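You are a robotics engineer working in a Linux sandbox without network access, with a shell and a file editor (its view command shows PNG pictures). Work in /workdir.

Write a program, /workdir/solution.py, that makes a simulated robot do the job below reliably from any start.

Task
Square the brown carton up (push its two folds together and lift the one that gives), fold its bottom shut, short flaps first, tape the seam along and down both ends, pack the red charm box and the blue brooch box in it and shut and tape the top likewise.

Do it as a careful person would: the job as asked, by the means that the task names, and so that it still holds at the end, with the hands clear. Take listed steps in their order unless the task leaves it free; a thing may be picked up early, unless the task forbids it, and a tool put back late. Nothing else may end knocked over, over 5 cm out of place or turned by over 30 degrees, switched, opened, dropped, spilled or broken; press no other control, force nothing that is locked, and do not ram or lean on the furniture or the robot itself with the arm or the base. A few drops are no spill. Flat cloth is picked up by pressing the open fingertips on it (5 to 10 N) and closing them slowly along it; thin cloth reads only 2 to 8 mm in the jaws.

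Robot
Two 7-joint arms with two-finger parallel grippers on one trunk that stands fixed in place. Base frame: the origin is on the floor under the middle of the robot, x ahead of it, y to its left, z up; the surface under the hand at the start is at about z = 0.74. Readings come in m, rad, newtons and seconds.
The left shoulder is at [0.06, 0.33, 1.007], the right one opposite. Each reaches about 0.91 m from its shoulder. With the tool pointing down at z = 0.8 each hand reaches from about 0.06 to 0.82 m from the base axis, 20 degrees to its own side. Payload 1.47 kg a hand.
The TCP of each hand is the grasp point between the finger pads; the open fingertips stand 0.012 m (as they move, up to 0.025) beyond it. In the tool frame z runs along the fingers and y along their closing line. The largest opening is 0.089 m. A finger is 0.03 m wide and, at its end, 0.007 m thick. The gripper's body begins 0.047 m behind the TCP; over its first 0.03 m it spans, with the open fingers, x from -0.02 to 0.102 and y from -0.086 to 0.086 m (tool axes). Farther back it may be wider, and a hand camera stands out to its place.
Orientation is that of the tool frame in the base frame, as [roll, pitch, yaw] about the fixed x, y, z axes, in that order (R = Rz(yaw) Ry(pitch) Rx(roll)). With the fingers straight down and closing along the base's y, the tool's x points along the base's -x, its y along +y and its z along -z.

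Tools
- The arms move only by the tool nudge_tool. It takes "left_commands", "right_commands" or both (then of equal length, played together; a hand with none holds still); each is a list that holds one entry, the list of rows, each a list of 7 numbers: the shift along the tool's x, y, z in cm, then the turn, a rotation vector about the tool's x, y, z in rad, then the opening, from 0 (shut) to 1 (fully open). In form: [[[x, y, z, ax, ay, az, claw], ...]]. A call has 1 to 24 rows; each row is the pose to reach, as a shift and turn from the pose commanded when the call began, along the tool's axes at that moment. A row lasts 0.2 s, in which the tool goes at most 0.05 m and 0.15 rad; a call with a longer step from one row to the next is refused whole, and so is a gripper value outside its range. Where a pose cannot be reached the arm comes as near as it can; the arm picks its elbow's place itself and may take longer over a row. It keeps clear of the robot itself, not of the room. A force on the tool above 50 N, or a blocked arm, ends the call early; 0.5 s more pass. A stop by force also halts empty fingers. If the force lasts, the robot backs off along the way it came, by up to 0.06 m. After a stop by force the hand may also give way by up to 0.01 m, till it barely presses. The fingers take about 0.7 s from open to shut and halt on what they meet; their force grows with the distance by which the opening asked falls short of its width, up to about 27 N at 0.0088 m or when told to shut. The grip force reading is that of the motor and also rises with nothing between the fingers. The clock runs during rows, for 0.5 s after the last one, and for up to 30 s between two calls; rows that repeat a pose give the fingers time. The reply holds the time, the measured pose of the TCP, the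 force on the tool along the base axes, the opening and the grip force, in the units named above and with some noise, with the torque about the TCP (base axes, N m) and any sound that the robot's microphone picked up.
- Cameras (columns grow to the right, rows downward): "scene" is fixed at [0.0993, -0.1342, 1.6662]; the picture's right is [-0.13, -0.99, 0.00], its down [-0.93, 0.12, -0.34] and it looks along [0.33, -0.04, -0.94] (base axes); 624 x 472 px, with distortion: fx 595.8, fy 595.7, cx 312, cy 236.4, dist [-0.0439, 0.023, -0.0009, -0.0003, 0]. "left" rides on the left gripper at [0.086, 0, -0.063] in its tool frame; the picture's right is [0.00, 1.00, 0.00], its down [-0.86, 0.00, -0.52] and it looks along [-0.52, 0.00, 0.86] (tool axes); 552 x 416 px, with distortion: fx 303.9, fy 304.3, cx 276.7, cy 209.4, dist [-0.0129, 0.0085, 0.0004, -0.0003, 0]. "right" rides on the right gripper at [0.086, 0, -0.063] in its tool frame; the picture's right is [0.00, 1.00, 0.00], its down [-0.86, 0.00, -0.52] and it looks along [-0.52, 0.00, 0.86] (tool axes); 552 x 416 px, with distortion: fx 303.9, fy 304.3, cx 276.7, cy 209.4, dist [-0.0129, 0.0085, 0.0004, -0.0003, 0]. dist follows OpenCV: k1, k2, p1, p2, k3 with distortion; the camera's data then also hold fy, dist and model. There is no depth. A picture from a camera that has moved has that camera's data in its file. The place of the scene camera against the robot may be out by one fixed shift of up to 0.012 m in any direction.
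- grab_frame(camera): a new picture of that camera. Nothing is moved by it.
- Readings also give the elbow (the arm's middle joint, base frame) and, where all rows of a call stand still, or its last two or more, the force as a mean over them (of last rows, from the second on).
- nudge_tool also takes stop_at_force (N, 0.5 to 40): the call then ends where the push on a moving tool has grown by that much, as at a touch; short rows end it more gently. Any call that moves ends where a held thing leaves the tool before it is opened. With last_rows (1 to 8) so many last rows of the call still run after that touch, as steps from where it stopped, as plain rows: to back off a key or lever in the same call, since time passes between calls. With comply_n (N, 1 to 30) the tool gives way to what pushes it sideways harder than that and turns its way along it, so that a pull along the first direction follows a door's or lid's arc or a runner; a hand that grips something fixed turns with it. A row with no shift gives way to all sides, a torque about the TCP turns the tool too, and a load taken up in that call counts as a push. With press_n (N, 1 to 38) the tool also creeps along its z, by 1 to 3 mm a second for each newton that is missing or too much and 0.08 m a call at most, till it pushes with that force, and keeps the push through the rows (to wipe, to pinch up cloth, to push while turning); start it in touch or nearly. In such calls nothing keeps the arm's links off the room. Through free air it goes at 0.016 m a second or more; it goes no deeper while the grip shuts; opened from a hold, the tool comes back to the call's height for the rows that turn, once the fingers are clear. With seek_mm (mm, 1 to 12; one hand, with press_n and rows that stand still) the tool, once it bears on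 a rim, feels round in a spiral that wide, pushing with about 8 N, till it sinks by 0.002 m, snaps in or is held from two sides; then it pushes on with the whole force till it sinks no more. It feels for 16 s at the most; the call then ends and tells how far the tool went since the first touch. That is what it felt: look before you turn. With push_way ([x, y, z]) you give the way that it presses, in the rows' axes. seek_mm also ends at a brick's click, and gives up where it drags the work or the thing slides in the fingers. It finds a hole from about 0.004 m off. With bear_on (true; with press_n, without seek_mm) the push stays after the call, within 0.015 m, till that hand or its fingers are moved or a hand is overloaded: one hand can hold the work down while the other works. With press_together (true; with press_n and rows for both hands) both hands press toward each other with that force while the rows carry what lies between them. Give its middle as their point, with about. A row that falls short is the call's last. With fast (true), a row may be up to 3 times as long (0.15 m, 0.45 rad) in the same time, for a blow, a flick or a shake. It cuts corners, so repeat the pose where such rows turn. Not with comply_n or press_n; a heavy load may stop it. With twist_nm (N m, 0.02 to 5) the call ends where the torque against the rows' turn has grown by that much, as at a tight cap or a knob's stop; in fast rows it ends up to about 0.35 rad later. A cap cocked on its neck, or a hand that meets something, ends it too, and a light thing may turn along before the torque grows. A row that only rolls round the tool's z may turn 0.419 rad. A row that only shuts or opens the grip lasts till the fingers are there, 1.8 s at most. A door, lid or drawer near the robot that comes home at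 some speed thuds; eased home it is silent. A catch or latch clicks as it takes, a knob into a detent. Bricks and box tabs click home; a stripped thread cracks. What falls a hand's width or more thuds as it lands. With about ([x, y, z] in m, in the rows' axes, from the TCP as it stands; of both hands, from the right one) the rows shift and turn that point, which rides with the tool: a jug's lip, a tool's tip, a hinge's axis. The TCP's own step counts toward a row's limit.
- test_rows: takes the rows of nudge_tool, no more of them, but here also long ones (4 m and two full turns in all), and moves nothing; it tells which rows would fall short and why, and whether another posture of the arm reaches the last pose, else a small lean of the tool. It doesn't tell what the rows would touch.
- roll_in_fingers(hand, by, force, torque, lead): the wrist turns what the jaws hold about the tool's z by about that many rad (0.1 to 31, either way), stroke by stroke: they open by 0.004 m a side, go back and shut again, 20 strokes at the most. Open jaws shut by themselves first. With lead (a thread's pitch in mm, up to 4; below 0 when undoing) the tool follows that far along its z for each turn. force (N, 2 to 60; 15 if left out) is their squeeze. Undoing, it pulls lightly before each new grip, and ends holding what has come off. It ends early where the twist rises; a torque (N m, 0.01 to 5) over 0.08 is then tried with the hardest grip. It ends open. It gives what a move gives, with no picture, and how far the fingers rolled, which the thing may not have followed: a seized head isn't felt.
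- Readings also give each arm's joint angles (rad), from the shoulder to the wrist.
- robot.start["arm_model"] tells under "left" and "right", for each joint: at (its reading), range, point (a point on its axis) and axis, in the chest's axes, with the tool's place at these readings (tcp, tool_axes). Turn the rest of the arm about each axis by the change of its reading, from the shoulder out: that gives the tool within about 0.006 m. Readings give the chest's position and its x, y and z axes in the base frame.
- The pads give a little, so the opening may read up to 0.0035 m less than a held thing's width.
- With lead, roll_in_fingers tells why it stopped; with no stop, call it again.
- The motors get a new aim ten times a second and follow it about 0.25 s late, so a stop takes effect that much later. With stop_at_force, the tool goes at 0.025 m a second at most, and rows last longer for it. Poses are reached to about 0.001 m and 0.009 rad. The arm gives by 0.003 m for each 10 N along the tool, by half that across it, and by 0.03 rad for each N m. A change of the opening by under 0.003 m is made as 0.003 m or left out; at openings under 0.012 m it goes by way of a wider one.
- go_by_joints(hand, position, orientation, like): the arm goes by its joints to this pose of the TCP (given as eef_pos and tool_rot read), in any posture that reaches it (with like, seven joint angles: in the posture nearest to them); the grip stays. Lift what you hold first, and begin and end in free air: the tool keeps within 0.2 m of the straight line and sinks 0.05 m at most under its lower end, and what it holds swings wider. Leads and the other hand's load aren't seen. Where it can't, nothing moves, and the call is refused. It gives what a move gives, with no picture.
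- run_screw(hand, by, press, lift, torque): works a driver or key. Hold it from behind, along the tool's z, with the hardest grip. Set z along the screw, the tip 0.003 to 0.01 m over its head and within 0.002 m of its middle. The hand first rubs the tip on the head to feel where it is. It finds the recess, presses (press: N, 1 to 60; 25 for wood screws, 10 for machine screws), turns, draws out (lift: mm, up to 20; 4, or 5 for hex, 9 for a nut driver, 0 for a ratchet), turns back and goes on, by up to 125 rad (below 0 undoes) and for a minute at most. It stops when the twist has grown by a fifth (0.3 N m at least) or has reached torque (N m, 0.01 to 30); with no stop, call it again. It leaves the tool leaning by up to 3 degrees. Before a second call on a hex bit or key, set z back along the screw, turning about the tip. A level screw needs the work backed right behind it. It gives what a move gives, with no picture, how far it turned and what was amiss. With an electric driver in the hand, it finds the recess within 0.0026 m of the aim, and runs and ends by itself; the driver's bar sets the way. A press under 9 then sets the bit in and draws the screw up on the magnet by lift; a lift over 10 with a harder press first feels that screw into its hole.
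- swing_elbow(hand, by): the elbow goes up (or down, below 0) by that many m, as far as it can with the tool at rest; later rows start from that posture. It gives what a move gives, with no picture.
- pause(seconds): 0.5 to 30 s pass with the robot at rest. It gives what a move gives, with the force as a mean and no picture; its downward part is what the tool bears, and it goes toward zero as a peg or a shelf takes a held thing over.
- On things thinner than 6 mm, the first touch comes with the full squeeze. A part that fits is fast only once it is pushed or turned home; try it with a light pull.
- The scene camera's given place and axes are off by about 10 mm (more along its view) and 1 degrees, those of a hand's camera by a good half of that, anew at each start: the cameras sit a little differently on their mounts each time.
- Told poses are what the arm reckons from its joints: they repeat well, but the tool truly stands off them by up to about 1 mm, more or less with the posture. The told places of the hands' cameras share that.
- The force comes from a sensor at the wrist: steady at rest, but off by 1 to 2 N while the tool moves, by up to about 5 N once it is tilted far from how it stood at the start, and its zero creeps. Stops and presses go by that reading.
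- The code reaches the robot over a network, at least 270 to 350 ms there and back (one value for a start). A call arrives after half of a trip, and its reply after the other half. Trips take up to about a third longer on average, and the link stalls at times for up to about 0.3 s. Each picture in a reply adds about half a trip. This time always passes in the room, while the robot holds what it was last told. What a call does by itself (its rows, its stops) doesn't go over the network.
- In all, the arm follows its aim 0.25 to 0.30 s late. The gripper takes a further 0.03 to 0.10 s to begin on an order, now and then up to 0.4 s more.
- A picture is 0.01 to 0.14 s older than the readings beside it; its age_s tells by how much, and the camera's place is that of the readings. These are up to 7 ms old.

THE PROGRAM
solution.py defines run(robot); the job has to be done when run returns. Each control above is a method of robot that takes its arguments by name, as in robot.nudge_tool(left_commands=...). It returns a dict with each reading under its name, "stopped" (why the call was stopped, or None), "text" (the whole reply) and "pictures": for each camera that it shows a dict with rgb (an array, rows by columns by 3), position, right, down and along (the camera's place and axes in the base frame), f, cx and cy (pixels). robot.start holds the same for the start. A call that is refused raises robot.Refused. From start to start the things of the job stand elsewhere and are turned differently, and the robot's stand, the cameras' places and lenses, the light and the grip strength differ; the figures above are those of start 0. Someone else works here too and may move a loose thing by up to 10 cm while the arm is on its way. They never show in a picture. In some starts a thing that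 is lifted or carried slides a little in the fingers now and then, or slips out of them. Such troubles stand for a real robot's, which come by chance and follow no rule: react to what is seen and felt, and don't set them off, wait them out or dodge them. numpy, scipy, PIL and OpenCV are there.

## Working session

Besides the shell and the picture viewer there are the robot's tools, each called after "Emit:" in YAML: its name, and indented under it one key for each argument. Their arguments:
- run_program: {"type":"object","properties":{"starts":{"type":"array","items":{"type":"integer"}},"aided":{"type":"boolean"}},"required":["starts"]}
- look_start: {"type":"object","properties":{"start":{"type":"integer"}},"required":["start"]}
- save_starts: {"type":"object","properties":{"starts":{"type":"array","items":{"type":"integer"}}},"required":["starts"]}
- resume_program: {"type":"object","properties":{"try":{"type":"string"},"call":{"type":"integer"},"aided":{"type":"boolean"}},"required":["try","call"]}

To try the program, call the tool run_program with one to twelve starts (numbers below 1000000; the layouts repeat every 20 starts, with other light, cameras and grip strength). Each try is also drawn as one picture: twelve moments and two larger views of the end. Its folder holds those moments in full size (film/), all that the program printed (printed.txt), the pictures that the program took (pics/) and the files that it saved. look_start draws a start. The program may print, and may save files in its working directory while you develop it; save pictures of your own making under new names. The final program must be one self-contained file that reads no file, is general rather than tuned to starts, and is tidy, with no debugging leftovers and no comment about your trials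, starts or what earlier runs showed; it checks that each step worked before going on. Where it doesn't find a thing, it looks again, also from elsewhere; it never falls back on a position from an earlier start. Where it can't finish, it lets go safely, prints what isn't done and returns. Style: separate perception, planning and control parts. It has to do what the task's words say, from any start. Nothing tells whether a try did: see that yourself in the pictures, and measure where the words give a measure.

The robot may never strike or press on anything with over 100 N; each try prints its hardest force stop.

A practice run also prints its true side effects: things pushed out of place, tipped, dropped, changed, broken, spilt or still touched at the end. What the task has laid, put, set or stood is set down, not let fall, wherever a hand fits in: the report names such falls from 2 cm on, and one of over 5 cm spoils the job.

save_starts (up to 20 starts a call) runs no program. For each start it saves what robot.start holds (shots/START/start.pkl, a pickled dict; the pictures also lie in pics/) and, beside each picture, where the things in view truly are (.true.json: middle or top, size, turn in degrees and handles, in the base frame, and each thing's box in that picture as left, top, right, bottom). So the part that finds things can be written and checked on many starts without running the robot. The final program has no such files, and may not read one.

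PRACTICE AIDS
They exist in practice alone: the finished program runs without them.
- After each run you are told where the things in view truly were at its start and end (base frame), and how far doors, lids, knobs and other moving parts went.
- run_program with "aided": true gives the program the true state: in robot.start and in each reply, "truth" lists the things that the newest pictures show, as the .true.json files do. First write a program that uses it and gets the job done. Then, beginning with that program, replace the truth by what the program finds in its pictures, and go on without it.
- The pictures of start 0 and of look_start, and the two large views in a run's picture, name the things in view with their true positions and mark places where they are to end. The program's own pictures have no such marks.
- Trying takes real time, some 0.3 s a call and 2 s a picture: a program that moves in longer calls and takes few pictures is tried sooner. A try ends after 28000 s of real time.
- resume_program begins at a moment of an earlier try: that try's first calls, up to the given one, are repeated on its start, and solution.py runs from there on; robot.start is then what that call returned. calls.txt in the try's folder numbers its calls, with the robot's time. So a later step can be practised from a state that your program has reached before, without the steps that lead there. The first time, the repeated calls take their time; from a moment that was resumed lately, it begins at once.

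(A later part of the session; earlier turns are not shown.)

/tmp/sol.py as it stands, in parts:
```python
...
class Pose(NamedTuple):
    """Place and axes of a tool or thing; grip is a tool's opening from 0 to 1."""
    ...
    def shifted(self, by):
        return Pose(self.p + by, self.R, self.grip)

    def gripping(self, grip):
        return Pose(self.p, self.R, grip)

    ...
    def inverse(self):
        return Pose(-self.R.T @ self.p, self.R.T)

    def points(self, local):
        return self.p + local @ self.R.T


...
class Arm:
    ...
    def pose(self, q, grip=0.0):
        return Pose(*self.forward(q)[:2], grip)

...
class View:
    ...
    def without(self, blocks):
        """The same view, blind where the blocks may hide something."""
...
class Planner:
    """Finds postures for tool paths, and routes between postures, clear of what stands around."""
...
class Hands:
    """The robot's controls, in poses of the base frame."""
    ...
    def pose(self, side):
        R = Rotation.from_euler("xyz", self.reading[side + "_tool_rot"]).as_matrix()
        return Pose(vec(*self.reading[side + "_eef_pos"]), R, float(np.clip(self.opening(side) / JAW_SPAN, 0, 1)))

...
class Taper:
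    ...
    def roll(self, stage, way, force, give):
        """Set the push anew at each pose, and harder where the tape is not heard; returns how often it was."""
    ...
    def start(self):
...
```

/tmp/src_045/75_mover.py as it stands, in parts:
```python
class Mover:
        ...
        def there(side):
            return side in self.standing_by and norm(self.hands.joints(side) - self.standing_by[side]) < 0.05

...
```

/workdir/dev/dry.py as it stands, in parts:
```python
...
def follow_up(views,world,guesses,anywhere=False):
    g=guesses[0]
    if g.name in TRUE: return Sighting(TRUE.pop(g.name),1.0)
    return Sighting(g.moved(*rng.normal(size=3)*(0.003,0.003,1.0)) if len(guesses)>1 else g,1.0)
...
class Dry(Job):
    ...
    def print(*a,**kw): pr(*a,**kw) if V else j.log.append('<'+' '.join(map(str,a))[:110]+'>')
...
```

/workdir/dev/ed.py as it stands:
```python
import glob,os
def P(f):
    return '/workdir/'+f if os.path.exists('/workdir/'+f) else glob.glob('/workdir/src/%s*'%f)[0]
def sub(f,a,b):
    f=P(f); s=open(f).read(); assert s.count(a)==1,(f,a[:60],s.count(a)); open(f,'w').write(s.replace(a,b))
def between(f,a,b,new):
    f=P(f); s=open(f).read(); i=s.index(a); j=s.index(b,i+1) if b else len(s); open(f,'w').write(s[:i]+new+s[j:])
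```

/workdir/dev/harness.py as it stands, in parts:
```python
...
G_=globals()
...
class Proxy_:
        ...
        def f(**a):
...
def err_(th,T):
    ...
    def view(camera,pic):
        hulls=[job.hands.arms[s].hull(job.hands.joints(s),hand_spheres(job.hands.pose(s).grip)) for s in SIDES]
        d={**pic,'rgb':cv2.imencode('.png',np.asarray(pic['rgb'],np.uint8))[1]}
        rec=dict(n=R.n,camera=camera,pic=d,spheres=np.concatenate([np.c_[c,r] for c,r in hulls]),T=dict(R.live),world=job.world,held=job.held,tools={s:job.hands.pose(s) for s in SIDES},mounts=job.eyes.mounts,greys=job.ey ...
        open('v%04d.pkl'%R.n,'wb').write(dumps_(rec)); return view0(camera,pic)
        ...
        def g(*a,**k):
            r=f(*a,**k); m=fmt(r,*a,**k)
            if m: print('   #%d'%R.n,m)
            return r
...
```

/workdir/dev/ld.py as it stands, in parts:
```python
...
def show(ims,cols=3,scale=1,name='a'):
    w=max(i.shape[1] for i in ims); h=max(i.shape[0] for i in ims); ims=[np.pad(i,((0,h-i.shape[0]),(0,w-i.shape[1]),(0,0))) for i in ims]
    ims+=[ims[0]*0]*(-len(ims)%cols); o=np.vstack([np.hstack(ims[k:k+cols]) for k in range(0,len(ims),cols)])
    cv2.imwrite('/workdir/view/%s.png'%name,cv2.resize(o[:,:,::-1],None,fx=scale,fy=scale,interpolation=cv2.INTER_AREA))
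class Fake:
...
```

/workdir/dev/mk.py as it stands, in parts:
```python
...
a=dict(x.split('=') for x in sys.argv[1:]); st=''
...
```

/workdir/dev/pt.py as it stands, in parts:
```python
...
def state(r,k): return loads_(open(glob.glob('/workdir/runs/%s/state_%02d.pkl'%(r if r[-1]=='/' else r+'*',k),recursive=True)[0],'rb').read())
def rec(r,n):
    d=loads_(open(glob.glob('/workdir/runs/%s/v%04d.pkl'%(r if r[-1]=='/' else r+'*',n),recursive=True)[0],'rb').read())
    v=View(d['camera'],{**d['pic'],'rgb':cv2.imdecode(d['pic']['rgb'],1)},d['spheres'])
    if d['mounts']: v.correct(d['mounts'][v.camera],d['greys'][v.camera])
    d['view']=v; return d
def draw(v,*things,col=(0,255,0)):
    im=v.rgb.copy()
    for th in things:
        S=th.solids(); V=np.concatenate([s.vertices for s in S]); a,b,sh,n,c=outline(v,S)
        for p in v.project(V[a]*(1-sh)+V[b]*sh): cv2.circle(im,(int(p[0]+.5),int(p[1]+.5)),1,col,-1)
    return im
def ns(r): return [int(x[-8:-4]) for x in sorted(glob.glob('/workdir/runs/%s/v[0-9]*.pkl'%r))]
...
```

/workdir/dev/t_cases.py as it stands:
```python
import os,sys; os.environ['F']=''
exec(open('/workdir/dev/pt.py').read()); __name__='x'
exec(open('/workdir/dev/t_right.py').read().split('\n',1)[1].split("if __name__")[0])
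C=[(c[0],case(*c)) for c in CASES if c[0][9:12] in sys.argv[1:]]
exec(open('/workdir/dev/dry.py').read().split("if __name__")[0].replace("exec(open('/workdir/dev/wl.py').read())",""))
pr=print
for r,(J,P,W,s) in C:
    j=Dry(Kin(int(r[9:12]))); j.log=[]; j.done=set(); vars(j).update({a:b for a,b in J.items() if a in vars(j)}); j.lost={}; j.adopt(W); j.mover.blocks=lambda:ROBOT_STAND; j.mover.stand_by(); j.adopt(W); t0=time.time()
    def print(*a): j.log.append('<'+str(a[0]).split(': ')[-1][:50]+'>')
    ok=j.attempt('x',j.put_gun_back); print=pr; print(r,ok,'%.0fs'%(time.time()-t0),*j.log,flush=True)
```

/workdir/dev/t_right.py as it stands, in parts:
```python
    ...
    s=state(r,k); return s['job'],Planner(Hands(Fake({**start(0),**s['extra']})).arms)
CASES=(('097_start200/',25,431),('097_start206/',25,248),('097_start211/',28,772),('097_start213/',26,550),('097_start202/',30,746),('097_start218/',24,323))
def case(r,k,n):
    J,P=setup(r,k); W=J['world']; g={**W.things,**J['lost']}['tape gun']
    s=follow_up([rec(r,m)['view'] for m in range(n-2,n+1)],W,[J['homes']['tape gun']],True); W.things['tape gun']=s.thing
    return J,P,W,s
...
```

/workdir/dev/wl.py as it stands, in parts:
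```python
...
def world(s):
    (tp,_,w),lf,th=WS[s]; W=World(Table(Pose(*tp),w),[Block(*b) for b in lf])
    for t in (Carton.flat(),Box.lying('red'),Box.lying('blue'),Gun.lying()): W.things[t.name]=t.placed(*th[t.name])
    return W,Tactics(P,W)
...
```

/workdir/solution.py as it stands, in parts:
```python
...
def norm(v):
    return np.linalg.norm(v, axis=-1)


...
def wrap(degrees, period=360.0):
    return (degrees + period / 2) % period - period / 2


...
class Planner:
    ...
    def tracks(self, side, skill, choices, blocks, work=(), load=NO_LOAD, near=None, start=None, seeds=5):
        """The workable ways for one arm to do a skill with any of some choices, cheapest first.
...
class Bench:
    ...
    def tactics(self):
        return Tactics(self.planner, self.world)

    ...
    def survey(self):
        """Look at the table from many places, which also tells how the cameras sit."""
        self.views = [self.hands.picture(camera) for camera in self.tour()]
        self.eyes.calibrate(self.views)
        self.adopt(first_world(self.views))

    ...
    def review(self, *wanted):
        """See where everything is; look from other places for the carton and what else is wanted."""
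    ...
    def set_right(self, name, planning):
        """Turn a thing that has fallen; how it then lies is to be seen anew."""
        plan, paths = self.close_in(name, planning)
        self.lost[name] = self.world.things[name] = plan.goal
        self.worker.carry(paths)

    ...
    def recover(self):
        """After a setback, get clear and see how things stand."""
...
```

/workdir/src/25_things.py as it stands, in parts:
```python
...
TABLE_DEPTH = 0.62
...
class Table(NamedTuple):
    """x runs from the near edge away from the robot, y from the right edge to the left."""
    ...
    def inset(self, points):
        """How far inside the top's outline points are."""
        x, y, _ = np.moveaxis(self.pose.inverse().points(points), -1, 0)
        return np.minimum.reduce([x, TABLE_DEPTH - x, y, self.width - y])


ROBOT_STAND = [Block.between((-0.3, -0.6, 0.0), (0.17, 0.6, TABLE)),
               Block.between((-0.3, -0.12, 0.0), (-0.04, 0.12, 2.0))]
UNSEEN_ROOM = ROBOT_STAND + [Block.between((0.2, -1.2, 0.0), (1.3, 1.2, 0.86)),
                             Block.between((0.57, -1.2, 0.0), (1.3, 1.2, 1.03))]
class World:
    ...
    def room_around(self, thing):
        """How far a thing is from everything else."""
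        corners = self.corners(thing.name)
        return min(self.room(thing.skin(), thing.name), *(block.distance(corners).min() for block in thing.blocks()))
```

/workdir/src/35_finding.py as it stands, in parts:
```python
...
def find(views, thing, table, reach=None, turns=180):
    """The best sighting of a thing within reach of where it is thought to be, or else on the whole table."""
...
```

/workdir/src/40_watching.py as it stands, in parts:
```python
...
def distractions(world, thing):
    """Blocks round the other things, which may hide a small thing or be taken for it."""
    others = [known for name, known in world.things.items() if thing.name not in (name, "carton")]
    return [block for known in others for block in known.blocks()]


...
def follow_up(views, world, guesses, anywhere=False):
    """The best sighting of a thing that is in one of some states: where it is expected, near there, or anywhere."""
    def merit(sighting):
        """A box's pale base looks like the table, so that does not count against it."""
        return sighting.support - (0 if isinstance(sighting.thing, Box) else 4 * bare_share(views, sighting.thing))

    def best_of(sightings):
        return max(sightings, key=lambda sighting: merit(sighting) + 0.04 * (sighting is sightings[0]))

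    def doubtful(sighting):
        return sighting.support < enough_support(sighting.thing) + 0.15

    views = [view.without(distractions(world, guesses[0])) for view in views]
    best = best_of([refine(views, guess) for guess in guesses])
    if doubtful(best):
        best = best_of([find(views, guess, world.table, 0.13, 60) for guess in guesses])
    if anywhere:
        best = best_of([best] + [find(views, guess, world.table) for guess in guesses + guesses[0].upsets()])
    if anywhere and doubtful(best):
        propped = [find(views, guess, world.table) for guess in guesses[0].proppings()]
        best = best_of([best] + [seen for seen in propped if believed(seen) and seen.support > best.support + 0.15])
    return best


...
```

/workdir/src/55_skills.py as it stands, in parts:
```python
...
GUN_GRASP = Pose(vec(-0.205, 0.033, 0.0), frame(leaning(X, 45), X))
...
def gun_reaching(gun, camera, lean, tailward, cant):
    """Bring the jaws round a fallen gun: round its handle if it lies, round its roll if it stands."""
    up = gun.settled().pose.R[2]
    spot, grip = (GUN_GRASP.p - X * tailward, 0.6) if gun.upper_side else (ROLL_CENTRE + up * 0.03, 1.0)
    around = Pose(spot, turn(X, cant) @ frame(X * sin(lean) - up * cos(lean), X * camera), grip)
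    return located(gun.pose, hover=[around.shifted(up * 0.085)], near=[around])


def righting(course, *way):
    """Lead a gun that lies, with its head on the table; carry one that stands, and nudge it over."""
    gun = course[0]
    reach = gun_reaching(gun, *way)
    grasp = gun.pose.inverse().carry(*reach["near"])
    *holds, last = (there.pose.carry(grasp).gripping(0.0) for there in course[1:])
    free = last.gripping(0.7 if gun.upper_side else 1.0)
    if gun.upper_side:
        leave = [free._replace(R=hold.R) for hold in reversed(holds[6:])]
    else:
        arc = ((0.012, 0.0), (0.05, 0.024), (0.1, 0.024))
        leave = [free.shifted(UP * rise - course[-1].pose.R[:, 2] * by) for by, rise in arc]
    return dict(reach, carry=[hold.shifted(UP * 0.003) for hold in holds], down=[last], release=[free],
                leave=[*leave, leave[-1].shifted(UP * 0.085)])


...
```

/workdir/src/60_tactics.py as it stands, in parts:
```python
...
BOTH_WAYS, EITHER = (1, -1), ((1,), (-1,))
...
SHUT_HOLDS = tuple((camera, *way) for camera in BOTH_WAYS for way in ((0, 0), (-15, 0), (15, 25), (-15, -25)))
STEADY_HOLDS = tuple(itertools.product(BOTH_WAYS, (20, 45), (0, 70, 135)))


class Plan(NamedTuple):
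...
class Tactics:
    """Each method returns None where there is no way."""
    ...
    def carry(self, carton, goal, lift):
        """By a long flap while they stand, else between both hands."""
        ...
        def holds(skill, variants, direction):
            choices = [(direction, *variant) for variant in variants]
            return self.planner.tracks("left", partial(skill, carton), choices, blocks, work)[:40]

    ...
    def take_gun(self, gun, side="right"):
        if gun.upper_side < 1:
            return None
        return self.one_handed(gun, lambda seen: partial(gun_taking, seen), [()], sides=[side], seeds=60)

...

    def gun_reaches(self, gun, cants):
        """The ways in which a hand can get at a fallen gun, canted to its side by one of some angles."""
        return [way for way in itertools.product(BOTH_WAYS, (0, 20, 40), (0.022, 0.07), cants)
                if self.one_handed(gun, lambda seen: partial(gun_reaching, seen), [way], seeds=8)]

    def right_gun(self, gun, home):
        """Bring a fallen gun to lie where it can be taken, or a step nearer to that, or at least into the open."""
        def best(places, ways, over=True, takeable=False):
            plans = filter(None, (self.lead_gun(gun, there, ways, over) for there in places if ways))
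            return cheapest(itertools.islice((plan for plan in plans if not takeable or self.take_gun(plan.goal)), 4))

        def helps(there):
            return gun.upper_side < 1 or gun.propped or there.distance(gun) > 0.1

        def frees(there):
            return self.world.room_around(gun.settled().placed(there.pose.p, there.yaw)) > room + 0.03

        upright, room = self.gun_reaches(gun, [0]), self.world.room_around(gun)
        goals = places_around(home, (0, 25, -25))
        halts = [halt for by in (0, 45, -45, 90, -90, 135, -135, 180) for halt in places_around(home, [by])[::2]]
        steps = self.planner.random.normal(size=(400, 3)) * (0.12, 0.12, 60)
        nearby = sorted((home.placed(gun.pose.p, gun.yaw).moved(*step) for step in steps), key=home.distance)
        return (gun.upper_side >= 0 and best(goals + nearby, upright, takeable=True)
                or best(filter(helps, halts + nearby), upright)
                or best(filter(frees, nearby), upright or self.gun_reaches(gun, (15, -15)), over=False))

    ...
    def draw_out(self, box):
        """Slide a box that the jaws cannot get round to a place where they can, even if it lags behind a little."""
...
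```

View /workdir/view/a.png

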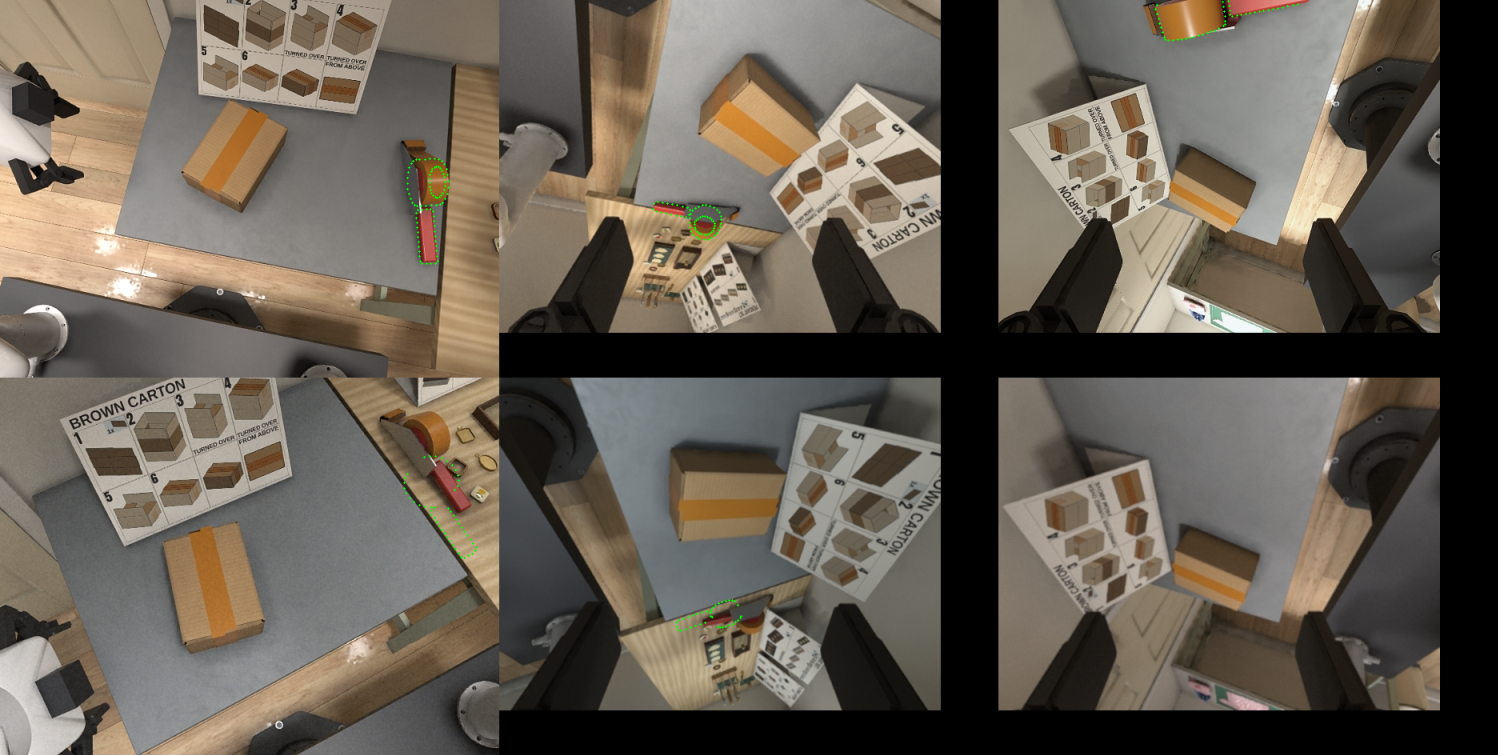

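```bash
cd /workdir && cat > /tmp/t.py <<'E'
exec(open('/workdir/dev/pt.py').read())
def setup(r,k):
    s=state(r,k); return s['job'],Planner(Hands(Fake({**start(0),**s['extra']})).arms)
ims=[]
for r,k,n in (('102_start174/',28,742),('097_start213/',26,550)):
    N=[m for m in ns(r) if m<=n][-3:]; D=[rec(r,m) for m in N]; TT={k:v for m in ns(r) if n-5<m<n+60 for k,v in rec(r,m)['T'].items()}
    J,P=setup(r,k); W=J['world']; W2=copy(W); W2.table=Table(W.table.pose.carry(Pose(-Y*0.2,np.eye(3))),W.table.width+0.2)
    t=time.time(); s=follow_up([d['view'] for d in D],W2,[J['homes']['tape gun']],True); g=s.thing
    print(r,s.support,err_(s.thing,TT),s.thing.propped,s.thing.pose.R[2],time.time()-t,'inset',W.table.inset(g.roll_centre),W.table.pose.inverse().points(g.roll_centre)); ims+=[draw(d['view'],s.thing) for d in D]
    W.things['tape gun']=g; T=Tactics(P,W); print(W.room_around(g),T.gun_reaches(g,(0,15,-15)),T.take_gun(g)); p=T.right_gun(g,J['homes']['tape gun']); print(p and (p.cost,p.goal.pose.p,p.goal.yaw,p.goal.upper_side),time.time()-t)
show(ims,3,0.8)
E
python3 /tmp/t.py
```

```text
102_start174/ 0.525974025974026 ? False [0.115 0.993 0.   ] 5.938210964202881 inset -0.08131024671463516 [ 0.32  -0.081  0.798]
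-0.021815760290800235 [(1, 0, 0.022, 0), (1, 0, 0.022, -15), (1, 0, 0.07, 0), (1, 0, 0.07, -15), (1, 20, 0.022, 0), (1, 20, 0.022, -15), (1, 20, 0.07, 0), (1, 20, 0.07, -15), (1, 40, 0.022, 0), (1, 40, 0.022, -15), (1, 40, 0.07, 0), (1, 40, 0.07, -15), (-1, 0, 0.022, 0), (-1, 0, 0.022, -15), (-1, 0, 0.07, 0), (-1, 0, 0.07, -15), (-1, 20, 0.022, 0), (-1, 20, 0.022, 15), (-1, 20, 0.022, -15), (-1, 20, 0.07, 0), (-1, 20, 0.07, 15), (-1, 20, 0.07, -15)] None
(np.float64(0.6386707995884349), array([ 0.714, -0.262,  0.769]), -17.087045504410252, 1) 6.588019132614136
097_start213/ 0.5042735042735043 3,-1,-0/-2.9 False [0.115 0.993 0.   ] 6.245225191116333 inset -0.04654149635956695 [ 0.306 -0.047  0.798]
0.010987197285437622 [(1, 0, 0.022, 0), (1, 0, 0.022, -15), (1, 0, 0.07, 0), (1, 0, 0.07, -15), (1, 20, 0.022, 0), (1, 20, 0.022, 15), (1, 20, 0.022, -15), (1, 20, 0.07, 0), (1, 20, 0.07, 15), (1, 20, 0.07, -15), (1, 40, 0.022, 0), (1, 40, 0.022, -15), (1, 40, 0.07, 0), (1, 40, 0.07, -15), (-1, 0, 0.022, 0), (-1, 0, 0.022, -15), (-1, 0, 0.07, 0), (-1, 0, 0.07, -15), (-1, 20, 0.022, 0), (-1, 20, 0.022, 15), (-1, 20, 0.022, -15), (-1, 20, 0.07, 0), (-1, 20, 0.07, 15), (-1, 20, 0.07, -15), (-1, 40, 0.022, 0), (-1, 40, 0.022, -15), (-1, 40, 0.07, 0), (-1, 40, 0.07, -15)] None
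(np.float64(0.42274874447503136), array([ 0.654, -0.419,  0.769]), -20.77898560613856, 1) 7.186775207519531
```

View /workdir/view/a.png

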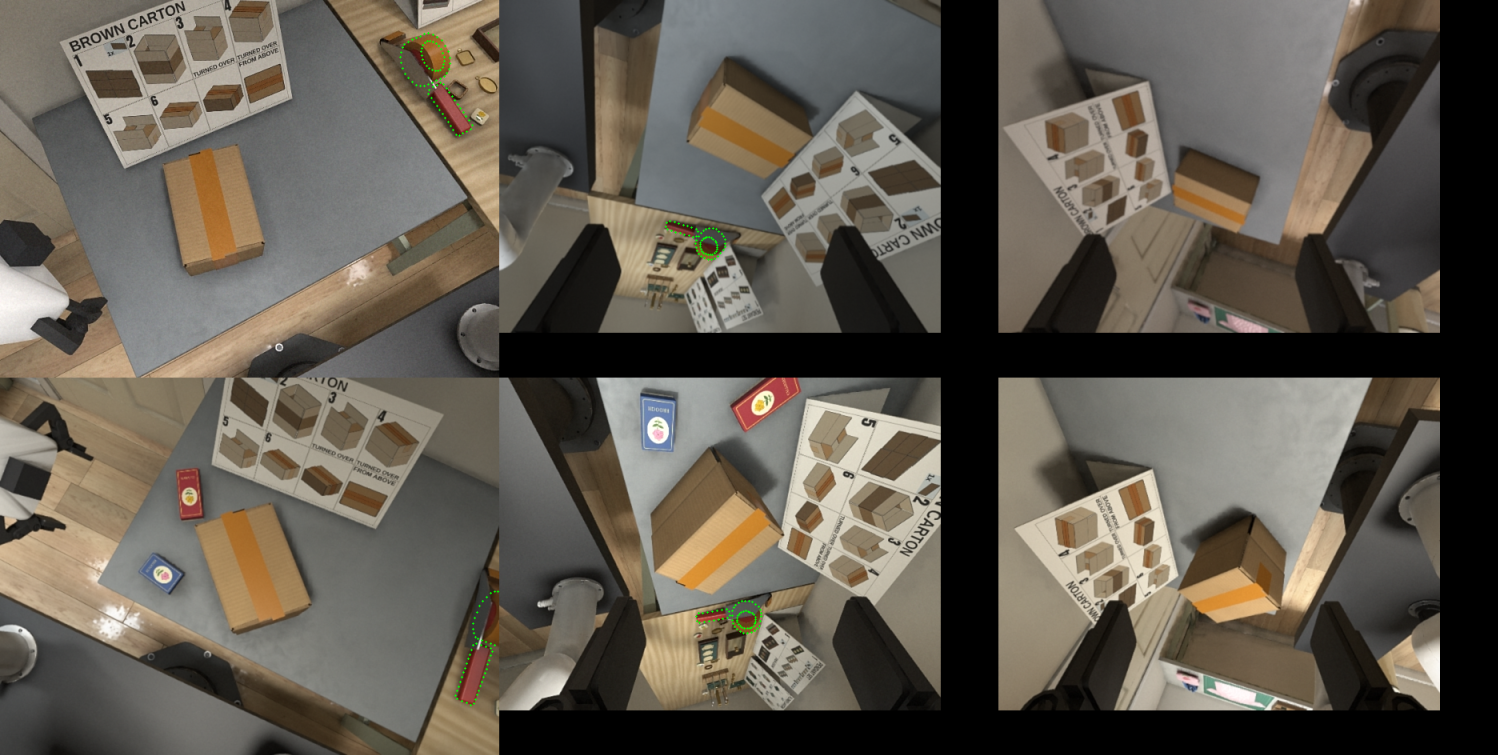

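```bash
cd /workdir && python3 - <<'E'
exec(open('dev/ed.py').read())
sub('25_','''        return np.minimum.reduce([x, TABLE_DEPTH - x, y, self.width - y])
''','''        return np.minimum.reduce([x, TABLE_DEPTH - x, y, self.width - y])

    def widened(self, by):
        """The top together with a strip of the table that adjoins it on the right."""
        return Table(self.pose.shifted(-self.pose.R[:, 1] * by), self.width + by)
''')
sub('40_','''    views = [view.without(distractions(world, guesses[0])) for view in views]
''','''    views = [view.without(distractions(world, guesses[0])) for view in views]
    area = world.table.widened(0.15 if isinstance(guesses[0], Gun) else 0.0)
''')
sub('40_','find(views, guess, world.table, 0.13, 60)','find(views, guess, area, 0.13, 60)')
sub('40_','[find(views, guess, world.table) for guess in guesses + ','[find(views, guess, area) for guess in guesses + ')
sub('40_','[find(views, guess, world.table) for guess in guesses[0]','[find(views, guess, area) for guess in guesses[0]')
sub('55_','''    """Bring the jaws round a fallen gun: round its handle if it lies, round its roll if it stands."""''','''    """Bring the jaws round a fallen gun's handle, tailward of the usual grasp, or if that is 0 round its roll."""''')
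sub('55_','''(GUN_GRASP.p - X * tailward, 0.6) if gun.upper_side else''','''(GUN_GRASP.p - X * tailward, 0.6) if tailward else''')
between('55_','def righting(course','    else:','''def righting(course, camera, lean, tailward, cant):
    """Lead a gun by its handle, with its head on the table; or carry it by its roll, and nudge it over."""
    gun = course[0]
    reach = gun_reaching(gun, camera, lean, tailward, cant)
    grasp = gun.pose.inverse().carry(*reach["near"])
    *holds, last = (there.pose.carry(grasp).gripping(0.0) for there in course[1:])
    free = last.gripping(0.7 if tailward else 1.0)
    if tailward:
        leave = [free._replace(R=hold.R) for hold in reversed(holds[6:])]
''')
sub('60_','''    def gun_reaches(self, gun, cants):
        """The ways in which a hand can get at a fallen gun, canted to its side by one of some angles."""
        return [way for way in itertools.product(BOTH_WAYS, (0, 20, 40), (0.022, 0.07), cants)''','''    def gun_reaches(self, gun, holds, cants):
        """The ways in which a hand can get at one of some holds on a fallen gun, canted by one of some angles."""
        return [way for way in itertools.product(BOTH_WAYS, (0, 20, 40), holds, cants)''')
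sub('60_','''        upright, room = self.gun_reaches(gun, [0]), self.world.room_around(gun)
''','''        holds = HANDLE_HOLDS if gun.upper_side else {ROLL_HOLD}
        upright, room = self.gun_reaches(gun, holds, [0]), self.world.room_around(gun)
        any_way = upright or self.gun_reaches(gun, holds | HANDLE_HOLDS, (0, 15, -15))
''')
sub('60_','upright or self.gun_reaches(gun, (15, -15)), over=False','any_way, over=False')
sub('60_','''STEADY_HOLDS = tuple(itertools.product(BOTH_WAYS, (20, 45), (0, 70, 135)))
''','''STEADY_HOLDS = tuple(itertools.product(BOTH_WAYS, (20, 45), (0, 70, 135)))
ROLL_HOLD, HANDLE_HOLDS = 0.0, {0.022, 0.07}
''')
sub('dev/t_right.py',"('097_start218/',24,323))","('097_start218/',24,323),('102_start179/',27,686),('102_start172/',23,327),('102_start174/',28,789),('102_start176/',24,718))")
E
awk 'length>120' src/*.py; grep -h saved runs/102_start179/log.txt runs/102_start172/log.txt | tr '\n' ' '; cat dev/mk.py
```

```text
   #319 saved 21    #477 saved 22    #497 saved 23    #551 saved 24    #678 saved 25    #683 saved 26    #713 saved 27    #716 saved 28    #719 saved 29    #263 saved 21    #321 saved 22    #324 saved 23    #351 saved 24    #383 saved 25 # usage: mk.py [from=run:k] [end=k] [verb=a,b] [exp=file] [retry=1]
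import sys,glob,base64,zlib,pickletools
a=dict(x.split('=') for x in sys.argv[1:]); st=''
src=''.join(open(f).read() for f in sorted(glob.glob('/workdir/src/[1-8]*.py')))+open('/workdir/dev/harness.py').read()
if 'from' in a:
    g={'__name__':'__main__'}; exec(src,g); st=[]
    for f in a['from'].split(','):
        r,k=f.split(':'); d=sorted(glob.glob('/workdir/runs/%s*'%r))[0]; b=open(glob.glob(d+'/**/state_%02d.pkl'%int(k),recursive=True)[0],'rb').read()
        if int(k)>20: S=g['loads_'](b); S['rec']=1; S['k']=int([l for l in open(d+'/log.txt').read().split('saved '+k)[0].split('\n') if l[:1]=='['][-1][1:].split(']')[0]); b=g['dumps_'](S)
        st.append(base64.b64encode(zlib.compress(b)).decode())
        print('resume',d.split('/')[-1],'call',g['loads_'](b)['n'])
src+='STATE_=%r\nEND_=%s\nVERB_=%r\nRETRY_=%s\n'%(st,a.get('end',99),a['verb'].split(',') if 'verb' in a else [],a.get('retry',0))
if 'exp' in a: src+=open(a['exp']).read()
open('/workdir/solution.py','w').write(src); compile(src,'s','exec')
```

```bash
cd /workdir && sed -i "s#('102_start179/',27,686)#('102_start179/',26,683)#; s#('102_start172/',23,327)#('102_start172/',23,324)#" dev/t_right.py && (timeout 560 python3 dev/t_cases.py 179 172 174 176 213 > /tmp/a.txt 2>&1 & timeout 560 python3 dev/t_cases.py 200 206 211 202 218 > /tmp/b.txt 2>&1; wait; cat /tmp/a.txt /tmp/b.txt | cut -c1-400)
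```

```text
Traceback (most recent call last):
  File "/workdir/dev/t_cases.py", line 4, in <module>
    C=[(c[0],case(*c)) for c in CASES if c[0][9:12] in sys.argv[1:]]
             ~~~~^^^^
  File "<string>", line 5, in case
KeyError: 'tape gun'
097_start200/ True 20s <the hands have no room at the tape gun> tipp righ 2.0 R1>1 gun_ 1.9
097_start206/ True 9s <the hands have no room at the tape gun> tipp righ R0>1 gun_
097_start211/ True 3s <the hands have no room at the tape gun> tipp righ R1>1 gun_
097_start202/ True 18s righ 1.6 R-1>-1 righ 1.5 R-1>-1 righ 2.0 R-1>0 righ R0>1 gun_ 2.5
097_start218/ True 2s righ 1.0 R-1>-1 righ R-1>0 righ R0>1 gun_
```

```bash
cd /workdir && sed -i "s#; g={\*\*W.things,\*\*J\['lost'\]}\['tape gun'\]#; J['held']={}#" dev/t_right.py && timeout 560 python3 dev/t_cases.py 179 172 174 176 213 | cut -c1-400
```

```text
097_start213/ True 1s righ R0>1 gun_ 1.5
102_start179/ True 0s righ R0>1 gun_ 1.6
102_start172/ False 73s <the hands have no room at the tape gun> tipp <the hands have no room at the tape gun> box_ <the hands have no room at the tape gun> <the hands have no room at the tape gun> <the hands have no room at the tape gun>
102_start174/ True 1s righ R0>1 gun_
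102_start176/ True 0s righ R0>1 gun_
```

```bash
cd /workdir && cat > exp/slide.py <<'E'
def EXP_(job,R):
    job.survey(); job.review()
    G_['shifts_within']=lambda reach,count,f=shifts_within:[None]+[s for s in f(reach,count) if norm(s)>0.05]
    for name in ('red box','blue box','red box'):
        b=job.world.things[name]; p=job.tactics.draw_out(b)
        if not p: print('end no plan',name); continue
        try:
            job.set_right(name,lambda b:p,job.worker.drag); job.review(name); a=job.world.things[name]
            print('end',name,{s:t.choice for s,t in p.tracks.items()},'want',(p.goal.pose.p-b.pose.p)[:2],'got',(a.pose.p-b.pose.p),'%.0f'%wrap(a.yaw-b.yaw,180),a.upper_side)
        except Setback as e: print('end',name,e); job.recover()
E
python3 dev/mk.py exp=exp/slide.py
```

```text
(no output)
```

Emit:
run_program:
  starts: [202,205,209,214]
  aided: true

```text
start 202: the program ran to its end; ended at 190 s after 121 calls; force stops 0; side effects: none; picture: runs/103_start202/film.png
truly, at the start (base frame, m): brown carton middle [0.363, -0.117, 0.742], turned -71.0 degrees; red charm box middle [0.615, 0.036, 0.755], turned 85.0 degrees; brown carton inside top [0.321, -0.131, 0.818], turned -71.0 degrees; blue brooch box middle [0.484, 0.072, 0.757], turned -131.0 degrees; brown carton back wall middle [0.412, -0.259, 0.751], turned to 178.0 degrees (shut 90.0, open 0.0); red tape gun middle [0.389, -0.503, 0.769], turned -1.0 degrees; brown carton back top flap middle [0.496, -0.23, 0.751], turned to 0.0 degrees (shut 90.0, open 0.0); brown carton back bottom flap middle [0.327, -0.287, 0.751], turned to 0.0 degrees (shut 90.0, open 0.0); brown carton left top flap middle [0.434, -0.061, 0.748], turned to 0.0 degrees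 (shut 90.0, open 0.0); carton leaflet middle [0.713, -0.245, 0.873], turned -94.0 degrees; brown carton front top flap middle [0.447, -0.088, 0.742], turned to 0.0 degrees (shut 90.0, open 0.0); brown carton left wall middle [0.354, -0.088, 0.748], turned to 2.0 degrees (shut 90.0, open 0.0); brown carton left bottom flap middle [0.273, -0.116, 0.748], turned to 0.0 degrees (shut 90.0, open 0.0); brown carton front bottom flap middle [0.279, -0.145, 0.742], turned to 0.0 degrees (shut 90.0, open 0.0)
truly, at the end (base frame, m): brown carton middle [0.363, -0.117, 0.742], turned -71.0 degrees; red charm box middle [0.62, 0.032, 0.755], turned 76.0 degrees; brown carton inside top [0.321, -0.131, 0.818], turned -71.0 degrees; blue brooch box middle [0.428, 0.099, 0.757], turned -132.0 degrees; red tape gun middle [0.389, -0.503, 0.769], turned -1.0 degrees
truly, parts that move: brown carton back wall turns from 90 (shut) to 0 (open) degrees: 178 at the start, 178 to 178 on the way, 178 at the end; brown carton back top flap turns from 90 (shut) to 0 (open) degrees: 0 at the start, 0 to 0 on the way, 0 at the end; brown carton back bottom flap turns from 90 (shut) to 0 (open) degrees: 0 at the start, 0 to 0 on the way, 0 at the end; brown carton left top flap turns from 90 (shut) to 0 (open) degrees: 0 at the start, 0 to 0 on the way, 0 at the end; brown carton front top flap turns from 90 (shut) to 0 (open) degrees: 0 at the start, 0 to 0 on the way, 0 at the end; brown carton left wall turns from 90 (shut) to 0 (open) degrees: 2 at the start, 2 to 2 on the way, 2 at the end; brown carton left bottom flap turns from 90 (shut) to 0 (open) degrees: 0 at the start, 0 to 0 on the way, 0 at the end; brown carton front bottom flap turns from 90 (shut) to 0 (open) degrees: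 0 at the start, 0 to 0 on the way, 0 at the end

start 205: the program ran to its end; ended at 155 s after 100 calls; force stops 0; side effects: none; picture: runs/103_start205/film.png
truly, at the start (base frame, m): brown carton middle [0.524, 0.029, 0.742], turned -59.0 degrees; red charm box middle [0.627, 0.24, 0.755], turned 77.0 degrees; brown carton inside top [0.486, 0.006, 0.818], turned -59.0 degrees; blue brooch box middle [0.431, 0.202, 0.757], turned -111.0 degrees; brown carton left bottom flap middle [0.436, 0.012, 0.748], turned to 0.0 degrees (shut 90.0, open 0.0); brown carton front bottom flap middle [0.448, -0.016, 0.742], turned to 0.0 degrees (shut 90.0, open 0.0); brown carton back bottom flap middle [0.524, -0.145, 0.751], turned to 0.0 degrees (shut 90.0, open 0.0); brown carton left top flap middle [0.582, 0.098, 0.748], turned to 0.0 degrees (shut 90.0, open 0.0); brown carton right bottom flap middle [0.543, -0.169, 0.744], turned to -0.0 degrees (shut 90.0, open 0.0); brown carton left wall middle [0.509, 0.055, 0.748], turned to 2.0 degrees (shut 90.0, open 0.0); brown carton back wall middle [0.601, -0.1, 0.751], turned to 178.0 degrees (shut 90.0, open 0.0); brown carton front top flap middle [0.601, 0.074, 0.742], turned to 0.0 degrees (shut 90.0, open 0.0); brown carton right wall middle [0.616, -0.126, 0.744], turned to 2.0 degrees (shut 90.0, open 0.0); brown carton back top flap middle [0.677, -0.055, 0.751], turned to 0.0 degrees (shut 90.0, open 0.0)
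truly, at the end (base frame, m): brown carton middle [0.524, 0.029, 0.742], turned -59.0 degrees; red charm box middle [0.63, 0.239, 0.755], turned 77.0 degrees; brown carton inside top [0.486, 0.006, 0.818], turned -59.0 degrees; blue brooch box middle [0.431, 0.202, 0.757], turned -111.0 degrees
truly, parts that move: brown carton left bottom flap turns from 90 (shut) to 0 (open) degrees: 0 at the start, 0 to 0 on the way, 0 at the end; brown carton front bottom flap turns from 90 (shut) to 0 (open) degrees: 0 at the start, 0 to 0 on the way, 0 at the end; brown carton back bottom flap turns from 90 (shut) to 0 (open) degrees: 0 at the start, 0 to 0 on the way, 0 at the end; brown carton left top flap turns from 90 (shut) to 0 (open) degrees: 0 at the start, 0 to 0 on the way, 0 at the end; brown carton right bottom flap turns from 90 (shut) to 0 (open) degrees: -0 at the start, -0 to -0 on the way, -0 at the end; brown carton left wall turns from 90 (shut) to 0 (open) degrees: 2 at the start, 2 to 2 on the way, 2 at the end; brown carton back wall turns from 90 (shut) to 0 (open) degrees: 178 at the start, 178 to 178 on the way, 178 at the end; brown carton front top flap turns from 90 (shut) to 0 (open) degrees: 0 at the start, 0 to 0 on the way, 0 at the end
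end no plan blue box

start 209: the program ran to its end; ended at 190 s after 119 calls; force stops 0; side effects: none; picture: runs/103_start209/film.png
truly, at the start (base frame, m): brown carton middle [0.436, -0.104, 0.742], turned -100.0 degrees; red charm box middle [0.484, 0.108, 0.755], turned -163.0 degrees; brown carton inside top [0.392, -0.096, 0.818], turned -100.0 degrees; blue brooch box middle [0.372, 0.112, 0.757], turned 60.0 degrees; brown carton back wall middle [0.409, -0.252, 0.751], turned to 178.0 degrees (shut 90.0, open 0.0); brown carton left wall middle [0.441, -0.075, 0.748], turned to 2.0 degrees (shut 90.0, open 0.0); brown carton back top flap middle [0.496, -0.268, 0.751], turned to 0.0 degrees (shut 90.0, open 0.0); brown carton back bottom flap middle [0.321, -0.236, 0.751], turned to 0.0 degrees (shut 90.0, open 0.0); brown carton front top flap middle [0.523, -0.12, 0.742], turned to 0.0 degrees (shut 90.0, open 0.0); brown carton left top flap middle [0.525, -0.09, 0.748], turned to 0.0 degrees (shut 90.0, open 0.0); brown carton front bottom flap middle [0.348, -0.089, 0.742], turned to 0.0 degrees (shut 90.0, open 0.0); brown carton left bottom flap middle [0.357, -0.06, 0.748], turned to 0.0 degrees (shut 90.0, open 0.0); carton leaflet middle [0.764, -0.152, 0.873], turned -83.0 degrees; red tape gun middle [0.502, -0.469, 0.769], turned 12.0 degrees
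truly, at the end (base frame, m): brown carton middle [0.436, -0.104, 0.742], turned -100.0 degrees; red charm box middle [0.486, 0.107, 0.755], turned -159.0 degrees; brown carton inside top [0.392, -0.096, 0.818], turned -100.0 degrees; blue brooch box middle [0.295, 0.086, 0.757], turned 63.0 degrees; red tape gun middle [0.502, -0.469, 0.769], turned 12.0 degrees
truly, parts that move: brown carton back wall turns from 90 (shut) to 0 (open) degrees: 178 at the start, 178 to 178 on the way, 178 at the end; brown carton left wall turns from 90 (shut) to 0 (open) degrees: 2 at the start, 2 to 2 on the way, 2 at the end; brown carton back top flap turns from 90 (shut) to 0 (open) degrees: 0 at the start, 0 to 0 on the way, 0 at the end; brown carton back bottom flap turns from 90 (shut) to 0 (open) degrees: 0 at the start, 0 to 0 on the way, 0 at the end; brown carton front top flap turns from 90 (shut) to 0 (open) degrees: 0 at the start, 0 to 0 on the way, 0 at the end; brown carton left top flap turns from 90 (shut) to 0 (open) degrees: 0 at the start, 0 to 0 on the way, 0 at the end; brown carton front bottom flap turns from 90 (shut) to 0 (open) degrees: 0 at the start, 0 to 0 on the way, 0 at the end; brown carton left bottom flap turns from 90 (shut) to 0 (open) degrees: 0 at the start, 0 to 0 on the way, 0 at the end

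start 214: the program ran to its end; ended at 186 s after 113 calls; force stops 0; side effects: none; picture: runs/103_start214/film.png
truly, at the start (base frame, m): brown carton middle [0.512, -0.006, 0.742], turned -107.0 degrees; red charm box middle [0.601, 0.223, 0.755], turned -121.0 degrees; brown carton inside top [0.469, 0.007, 0.818], turned -107.0 degrees; blue brooch box middle [0.453, 0.224, 0.757], turned 80.0 degrees; brown carton back wall middle [0.468, -0.15, 0.751], turned to 178.0 degrees (shut 90.0, open 0.0); brown carton back bottom flap middle [0.383, -0.124, 0.751], turned to 0.0 degrees (shut 90.0, open 0.0); brown carton front bottom flap middle [0.427, 0.019, 0.742], turned to 0.0 degrees (shut 90.0, open 0.0); brown carton left wall middle [0.521, 0.022, 0.748], turned to 2.0 degrees (shut 90.0, open 0.0); brown carton back top flap middle [0.553, -0.176, 0.751], turned to 0.0 degrees (shut 90.0, open 0.0); brown carton left bottom flap middle [0.44, 0.047, 0.748], turned to 0.0 degrees (shut 90.0, open 0.0); brown carton front top flap middle [0.597, -0.032, 0.742], turned to 0.0 degrees (shut 90.0, open 0.0); brown carton left top flap middle [0.602, -0.002, 0.748], turned to 0.0 degrees (shut 90.0, open 0.0); red tape gun middle [0.529, -0.354, 0.769], turned 7.0 degrees; carton leaflet middle [0.805, -0.022, 0.873], turned -90.0 degrees
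truly, at the end (base frame, m): brown carton middle [0.512, -0.006, 0.742], turned -107.0 degrees; red charm box middle [0.546, 0.164, 0.755], turned -121.0 degrees; brown carton inside top [0.469, 0.007, 0.818], turned -107.0 degrees; blue brooch box middle [0.398, 0.223, 0.757], turned 80.0 degrees
truly, parts that move: brown carton back wall turns from 90 (shut) to 0 (open) degrees: 178 at the start, 178 to 178 on the way, 178 at the end; brown carton back bottom flap turns from 90 (shut) to 0 (open) degrees: 0 at the start, 0 to 0 on the way, 0 at the end; brown carton front bottom flap turns from 90 (shut) to 0 (open) degrees: 0 at the start, 0 to 0 on the way, 0 at the end; brown carton left wall turns from 90 (shut) to 0 (open) degrees: 2 at the start, 2 to 2 on the way, 2 at the end; brown carton back top flap turns from 90 (shut) to 0 (open) degrees: 0 at the start, 0 to 0 on the way, 0 at the end; brown carton left bottom flap turns from 90 (shut) to 0 (open) degrees: 0 at the start, 0 to 0 on the way, 0 at the end; brown carton front top flap turns from 90 (shut) to 0 (open) degrees: 0 at the start, 0 to 0 on the way, 0 at the end; brown carton left top flap turns from 90 (shut) to 0 (open) degrees: 0 at the start, 0 to 0 on the way, 0 at the end
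```

```bash
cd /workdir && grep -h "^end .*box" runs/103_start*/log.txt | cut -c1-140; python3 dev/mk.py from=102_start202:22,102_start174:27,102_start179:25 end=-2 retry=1
```

```text
end red box {'left': (20, -90)} want [0.   0.06] got [0.001 0.055 0.   ] -3 1
end blue box {'left': (0, 180)} want [-0.06  0.03] got [-0.057  0.026  0.   ] -0 1
end red box {'left': (0, 90)} want [ 0.   -0.06] got [ 0.002 -0.06   0.   ] -6 1
end red box {'left': (0, 180)} want [-0.06  0.  ] got [-0.057 -0.     0.   ] 0 1
end no plan blue box
end red box {'left': (0, 0)} want [0.06 0.  ] got [ 0.06 -0.    0.  ] -1 1
end red box {'left': (0, 0)} want [0.06 0.  ] got [ 0.059 -0.     0.   ] 2 1
end blue box the hand met nothing to press on
end red box {'left': (0, 180)} want [-0.06  0.  ] got [-0.058  0.001  0.   ] 2 1
end red box {'left': (0, 90)} want [ 0.   -0.06] got [ 0.002 -0.059  0.   ] 0 1
end blue box {'left': (0, 180)} want [-0.06  0.  ] got [-0.055 -0.001  0.   ] 0 1
end red box {'left': (0, 180)} want [-0.06  0.  ] got [-0.056 -0.001  0.   ] -0 1
resume 102_start202 call 500
resume 102_start174 call 734
resume 102_start179 call 678
```

```bash
cd /workdir; grep -v "see [0-9]" runs/103_start209/log.txt | cut -c1-140 | sed -n 3,10p; cat > /tmp/t.py <<'E'
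exec(open('/workdir/dev/pt.py').read())
r='103_start209/'
for n in ns(r)[-22:]:
    T=rec(r,n)['T']
    if 'blue brooch box' in T: print(n,T['blue brooch box']['centre'],end='; ')
E
python3 /tmp/t.py
```

```text
end red box {'left': (0, 0)} want [0.06 0.  ] got [ 0.059 -0.     0.   ] 2 1
   #84 at blue box cost 0.37 {'r': (0, -90)} err -0,-1,0/0.4 
     #91 bear r 0.1/7.0 in 4 by 11 o0.0 
end blue box the hand met nothing to press on
   #99 see blue box s0.92 err 3,-1,0/0.0 up [0. 0. 1.] at [0.298 0.085] -27
   #105 at red box cost 0.25 {'l': (0, 180)} err 2,-1,0/0.2 
     #111 bear l 7.0/7.0 in 3 by 4 o0.0 
   #119 see red box s1.00 err 2,-1,0/-0.6 up [0. 0. 1.] at [0.488 0.106] 110
50 [0.372, 0.112, 0.757]; 53 [0.372, 0.112, 0.757]; 54 [0.372, 0.112, 0.757]; 55 [0.372, 0.112, 0.757]; 56 [0.372, 0.112, 0.757]; 57 [0.372, 0.112, 0.757]; 58 [0.372, 0.112, 0.757]; 62 [0.372, 0.112, 0.757]; 63 [0.372, 0.112, 0.757]; 75 [0.372, 0.112, 0.757]; 76 [0.372, 0.112, 0.757]; 77 [0.372, 0.112, 0.757]; 82 [0.372, 0.112, 0.757]; 83 [0.372, 0.112, 0.757]; 97 [0.295, 0.086, 0.757]; 98 [0.295, 0.086, 0.757]; 99 [0.295, 0.086, 0.757]; 103 [0.295, 0.086, 0.757]; 104 [0.295, 0.086, 0.757]; 117 [0.295, 0.086, 0.757]; 118 [0.295, 0.086, 0.757]; 119 [0.295, 0.086, 0.757]; 
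```

Emit:
resume_program:
  try: "102_start202"
  call: 500
  aided: true

```text
start 202: the program ran to its end; ended at 980 s after 46 calls; force stops 0; side effects: order charms was dropped, not set down; red charm box was let fall 23 cm into its place; picture: runs/104_start202/film.png
truly, at the start (base frame, m): brown carton middle [0.363, -0.117, 0.742], turned -71.0 degrees; red charm box middle [0.615, 0.036, 0.755], turned 85.0 degrees; brown carton inside top [0.321, -0.131, 0.818], turned -71.0 degrees; blue brooch box middle [0.484, 0.072, 0.757], turned -131.0 degrees; brown carton back wall middle [0.412, -0.259, 0.751], turned to 178.0 degrees (shut 90.0, open 0.0); red tape gun middle [0.389, -0.503, 0.769], turned -1.0 degrees; brown carton back top flap middle [0.496, -0.23, 0.751], turned to 0.0 degrees (shut 90.0, open 0.0); brown carton back bottom flap middle [0.327, -0.287, 0.751], turned to 0.0 degrees (shut 90.0, open 0.0); brown carton left top flap middle [0.434, -0.061, 0.748], turned to 0.0 degrees (shut 90.0, open 0.0); carton leaflet middle [0.713, -0.245, 0.873], turned -94.0 degrees; brown carton front top flap middle [0.447, -0.088, 0.742], turned to 0.0 degrees (shut 90.0, open 0.0); brown carton left wall middle [0.354, -0.088, 0.748], turned to 2.0 degrees (shut 90.0, open 0.0); brown carton left bottom flap middle [0.273, -0.116, 0.748], turned to 0.0 degrees (shut 90.0, open 0.0); brown carton front bottom flap middle [0.279, -0.145, 0.742], turned to 0.0 degrees (shut 90.0, open 0.0)
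truly, at the end (base frame, m): brown carton middle [0.305, -0.167, 0.848], turned 29.0 degrees; red charm box middle [0.601, -0.013, 0.755], turned 133.0 degrees; blue brooch box middle [0.484, 0.072, 0.757], turned -131.0 degrees; brown carton left top flap middle [0.33, -0.055, 0.955], turned to 0.2 degrees (shut 90.0, open 0.0); brown carton left wall middle [0.371, -0.13, 0.955], turned to 89.6 degrees (shut 90.0, open 0.0); brown carton back top flap middle [0.396, -0.014, 0.849], turned to -1.3 degrees (shut 90.0, open 0.0); brown carton left bottom flap middle [0.395, -0.172, 0.917], turned to 86.9 degrees (shut 90.0, open 0.0); brown carton back wall middle [0.439, -0.092, 0.849], turned to 90.4 degrees (shut 90.0, open 0.0); brown carton front top flap middle [0.262, -0.089, 0.848], turned to 1.3 degrees (shut 90.0, open 0.0); red tape gun middle [0.322, -0.445, 0.769], turned -35.0 degrees; brown carton back bottom flap middle [0.456, -0.173, 0.849], turned to 40.9 degrees (shut 90.0, open 0.0)
truly, parts that move: brown carton back wall turns from 90 (shut) to 0 (open) degrees: 178 at the start, 45 to 178 on the way, 90.4 at the end; brown carton back top flap turns from 90 (shut) to 0 (open) degrees: 0 at the start, -1.6 to 2.4 on the way, -1.3 at the end; brown carton back bottom flap turns from 90 (shut) to 0 (open) degrees: 0 at the start, -2.2 to 90.3 on the way, 40.9 at the end; brown carton left top flap turns from 90 (shut) to 0 (open) degrees: 0 at the start, 0 to 0.2 on the way, 0.2 at the end; brown carton front top flap turns from 90 (shut) to 0 (open) degrees: 0 at the start, 0 to 3.1 on the way, 1.3 at the end; brown carton left wall turns from 90 (shut) to 0 (open) degrees: 2 at the start, 2 to 135 on the way, 89.6 at the end; brown carton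 left bottom flap turns from 90 (shut) to 0 (open) degrees: 0 at the start, 0 to 127.2 on the way, 86.9 at the end; brown carton front bottom flap turns from 90 (shut) to 0 (open) degrees: 0 at the start, -0.5 to 90.7 on the way, 47 at the end
FAIL #546 line 2981, in pack
    self.put_in(name)
    ~~~~~~~~~~~^^^^^^
  File "solution.py", line 2970, in put_in
    self.ready_box(name)
    ~~~~~~~~~~~~~~^^^^^^
  File "solution.py", line 2962, in ready_box
    self.prepare_packing()
    ~~~~~~~~~~~~~~~~~~~~^^
  File "solution.py", line 2942, in prepare_packing
    self.make_room(self.for_packing)
    ~~~~~~~~~~~~~~^^^^^^^^^^^^^^^^^^
  File "solution.py", line 2799, in make_room
    self.carry_carton(partial(self.tactics.carry_for, need=need))
    ~~~~~~~~~~~~~~~~~^^^^^^^^^^^^^^^^^^^^^^^^^^^^^^^^^^^^^^^^^^^^
  File "solution.py", line 279
end #546 t=978 real 77
```

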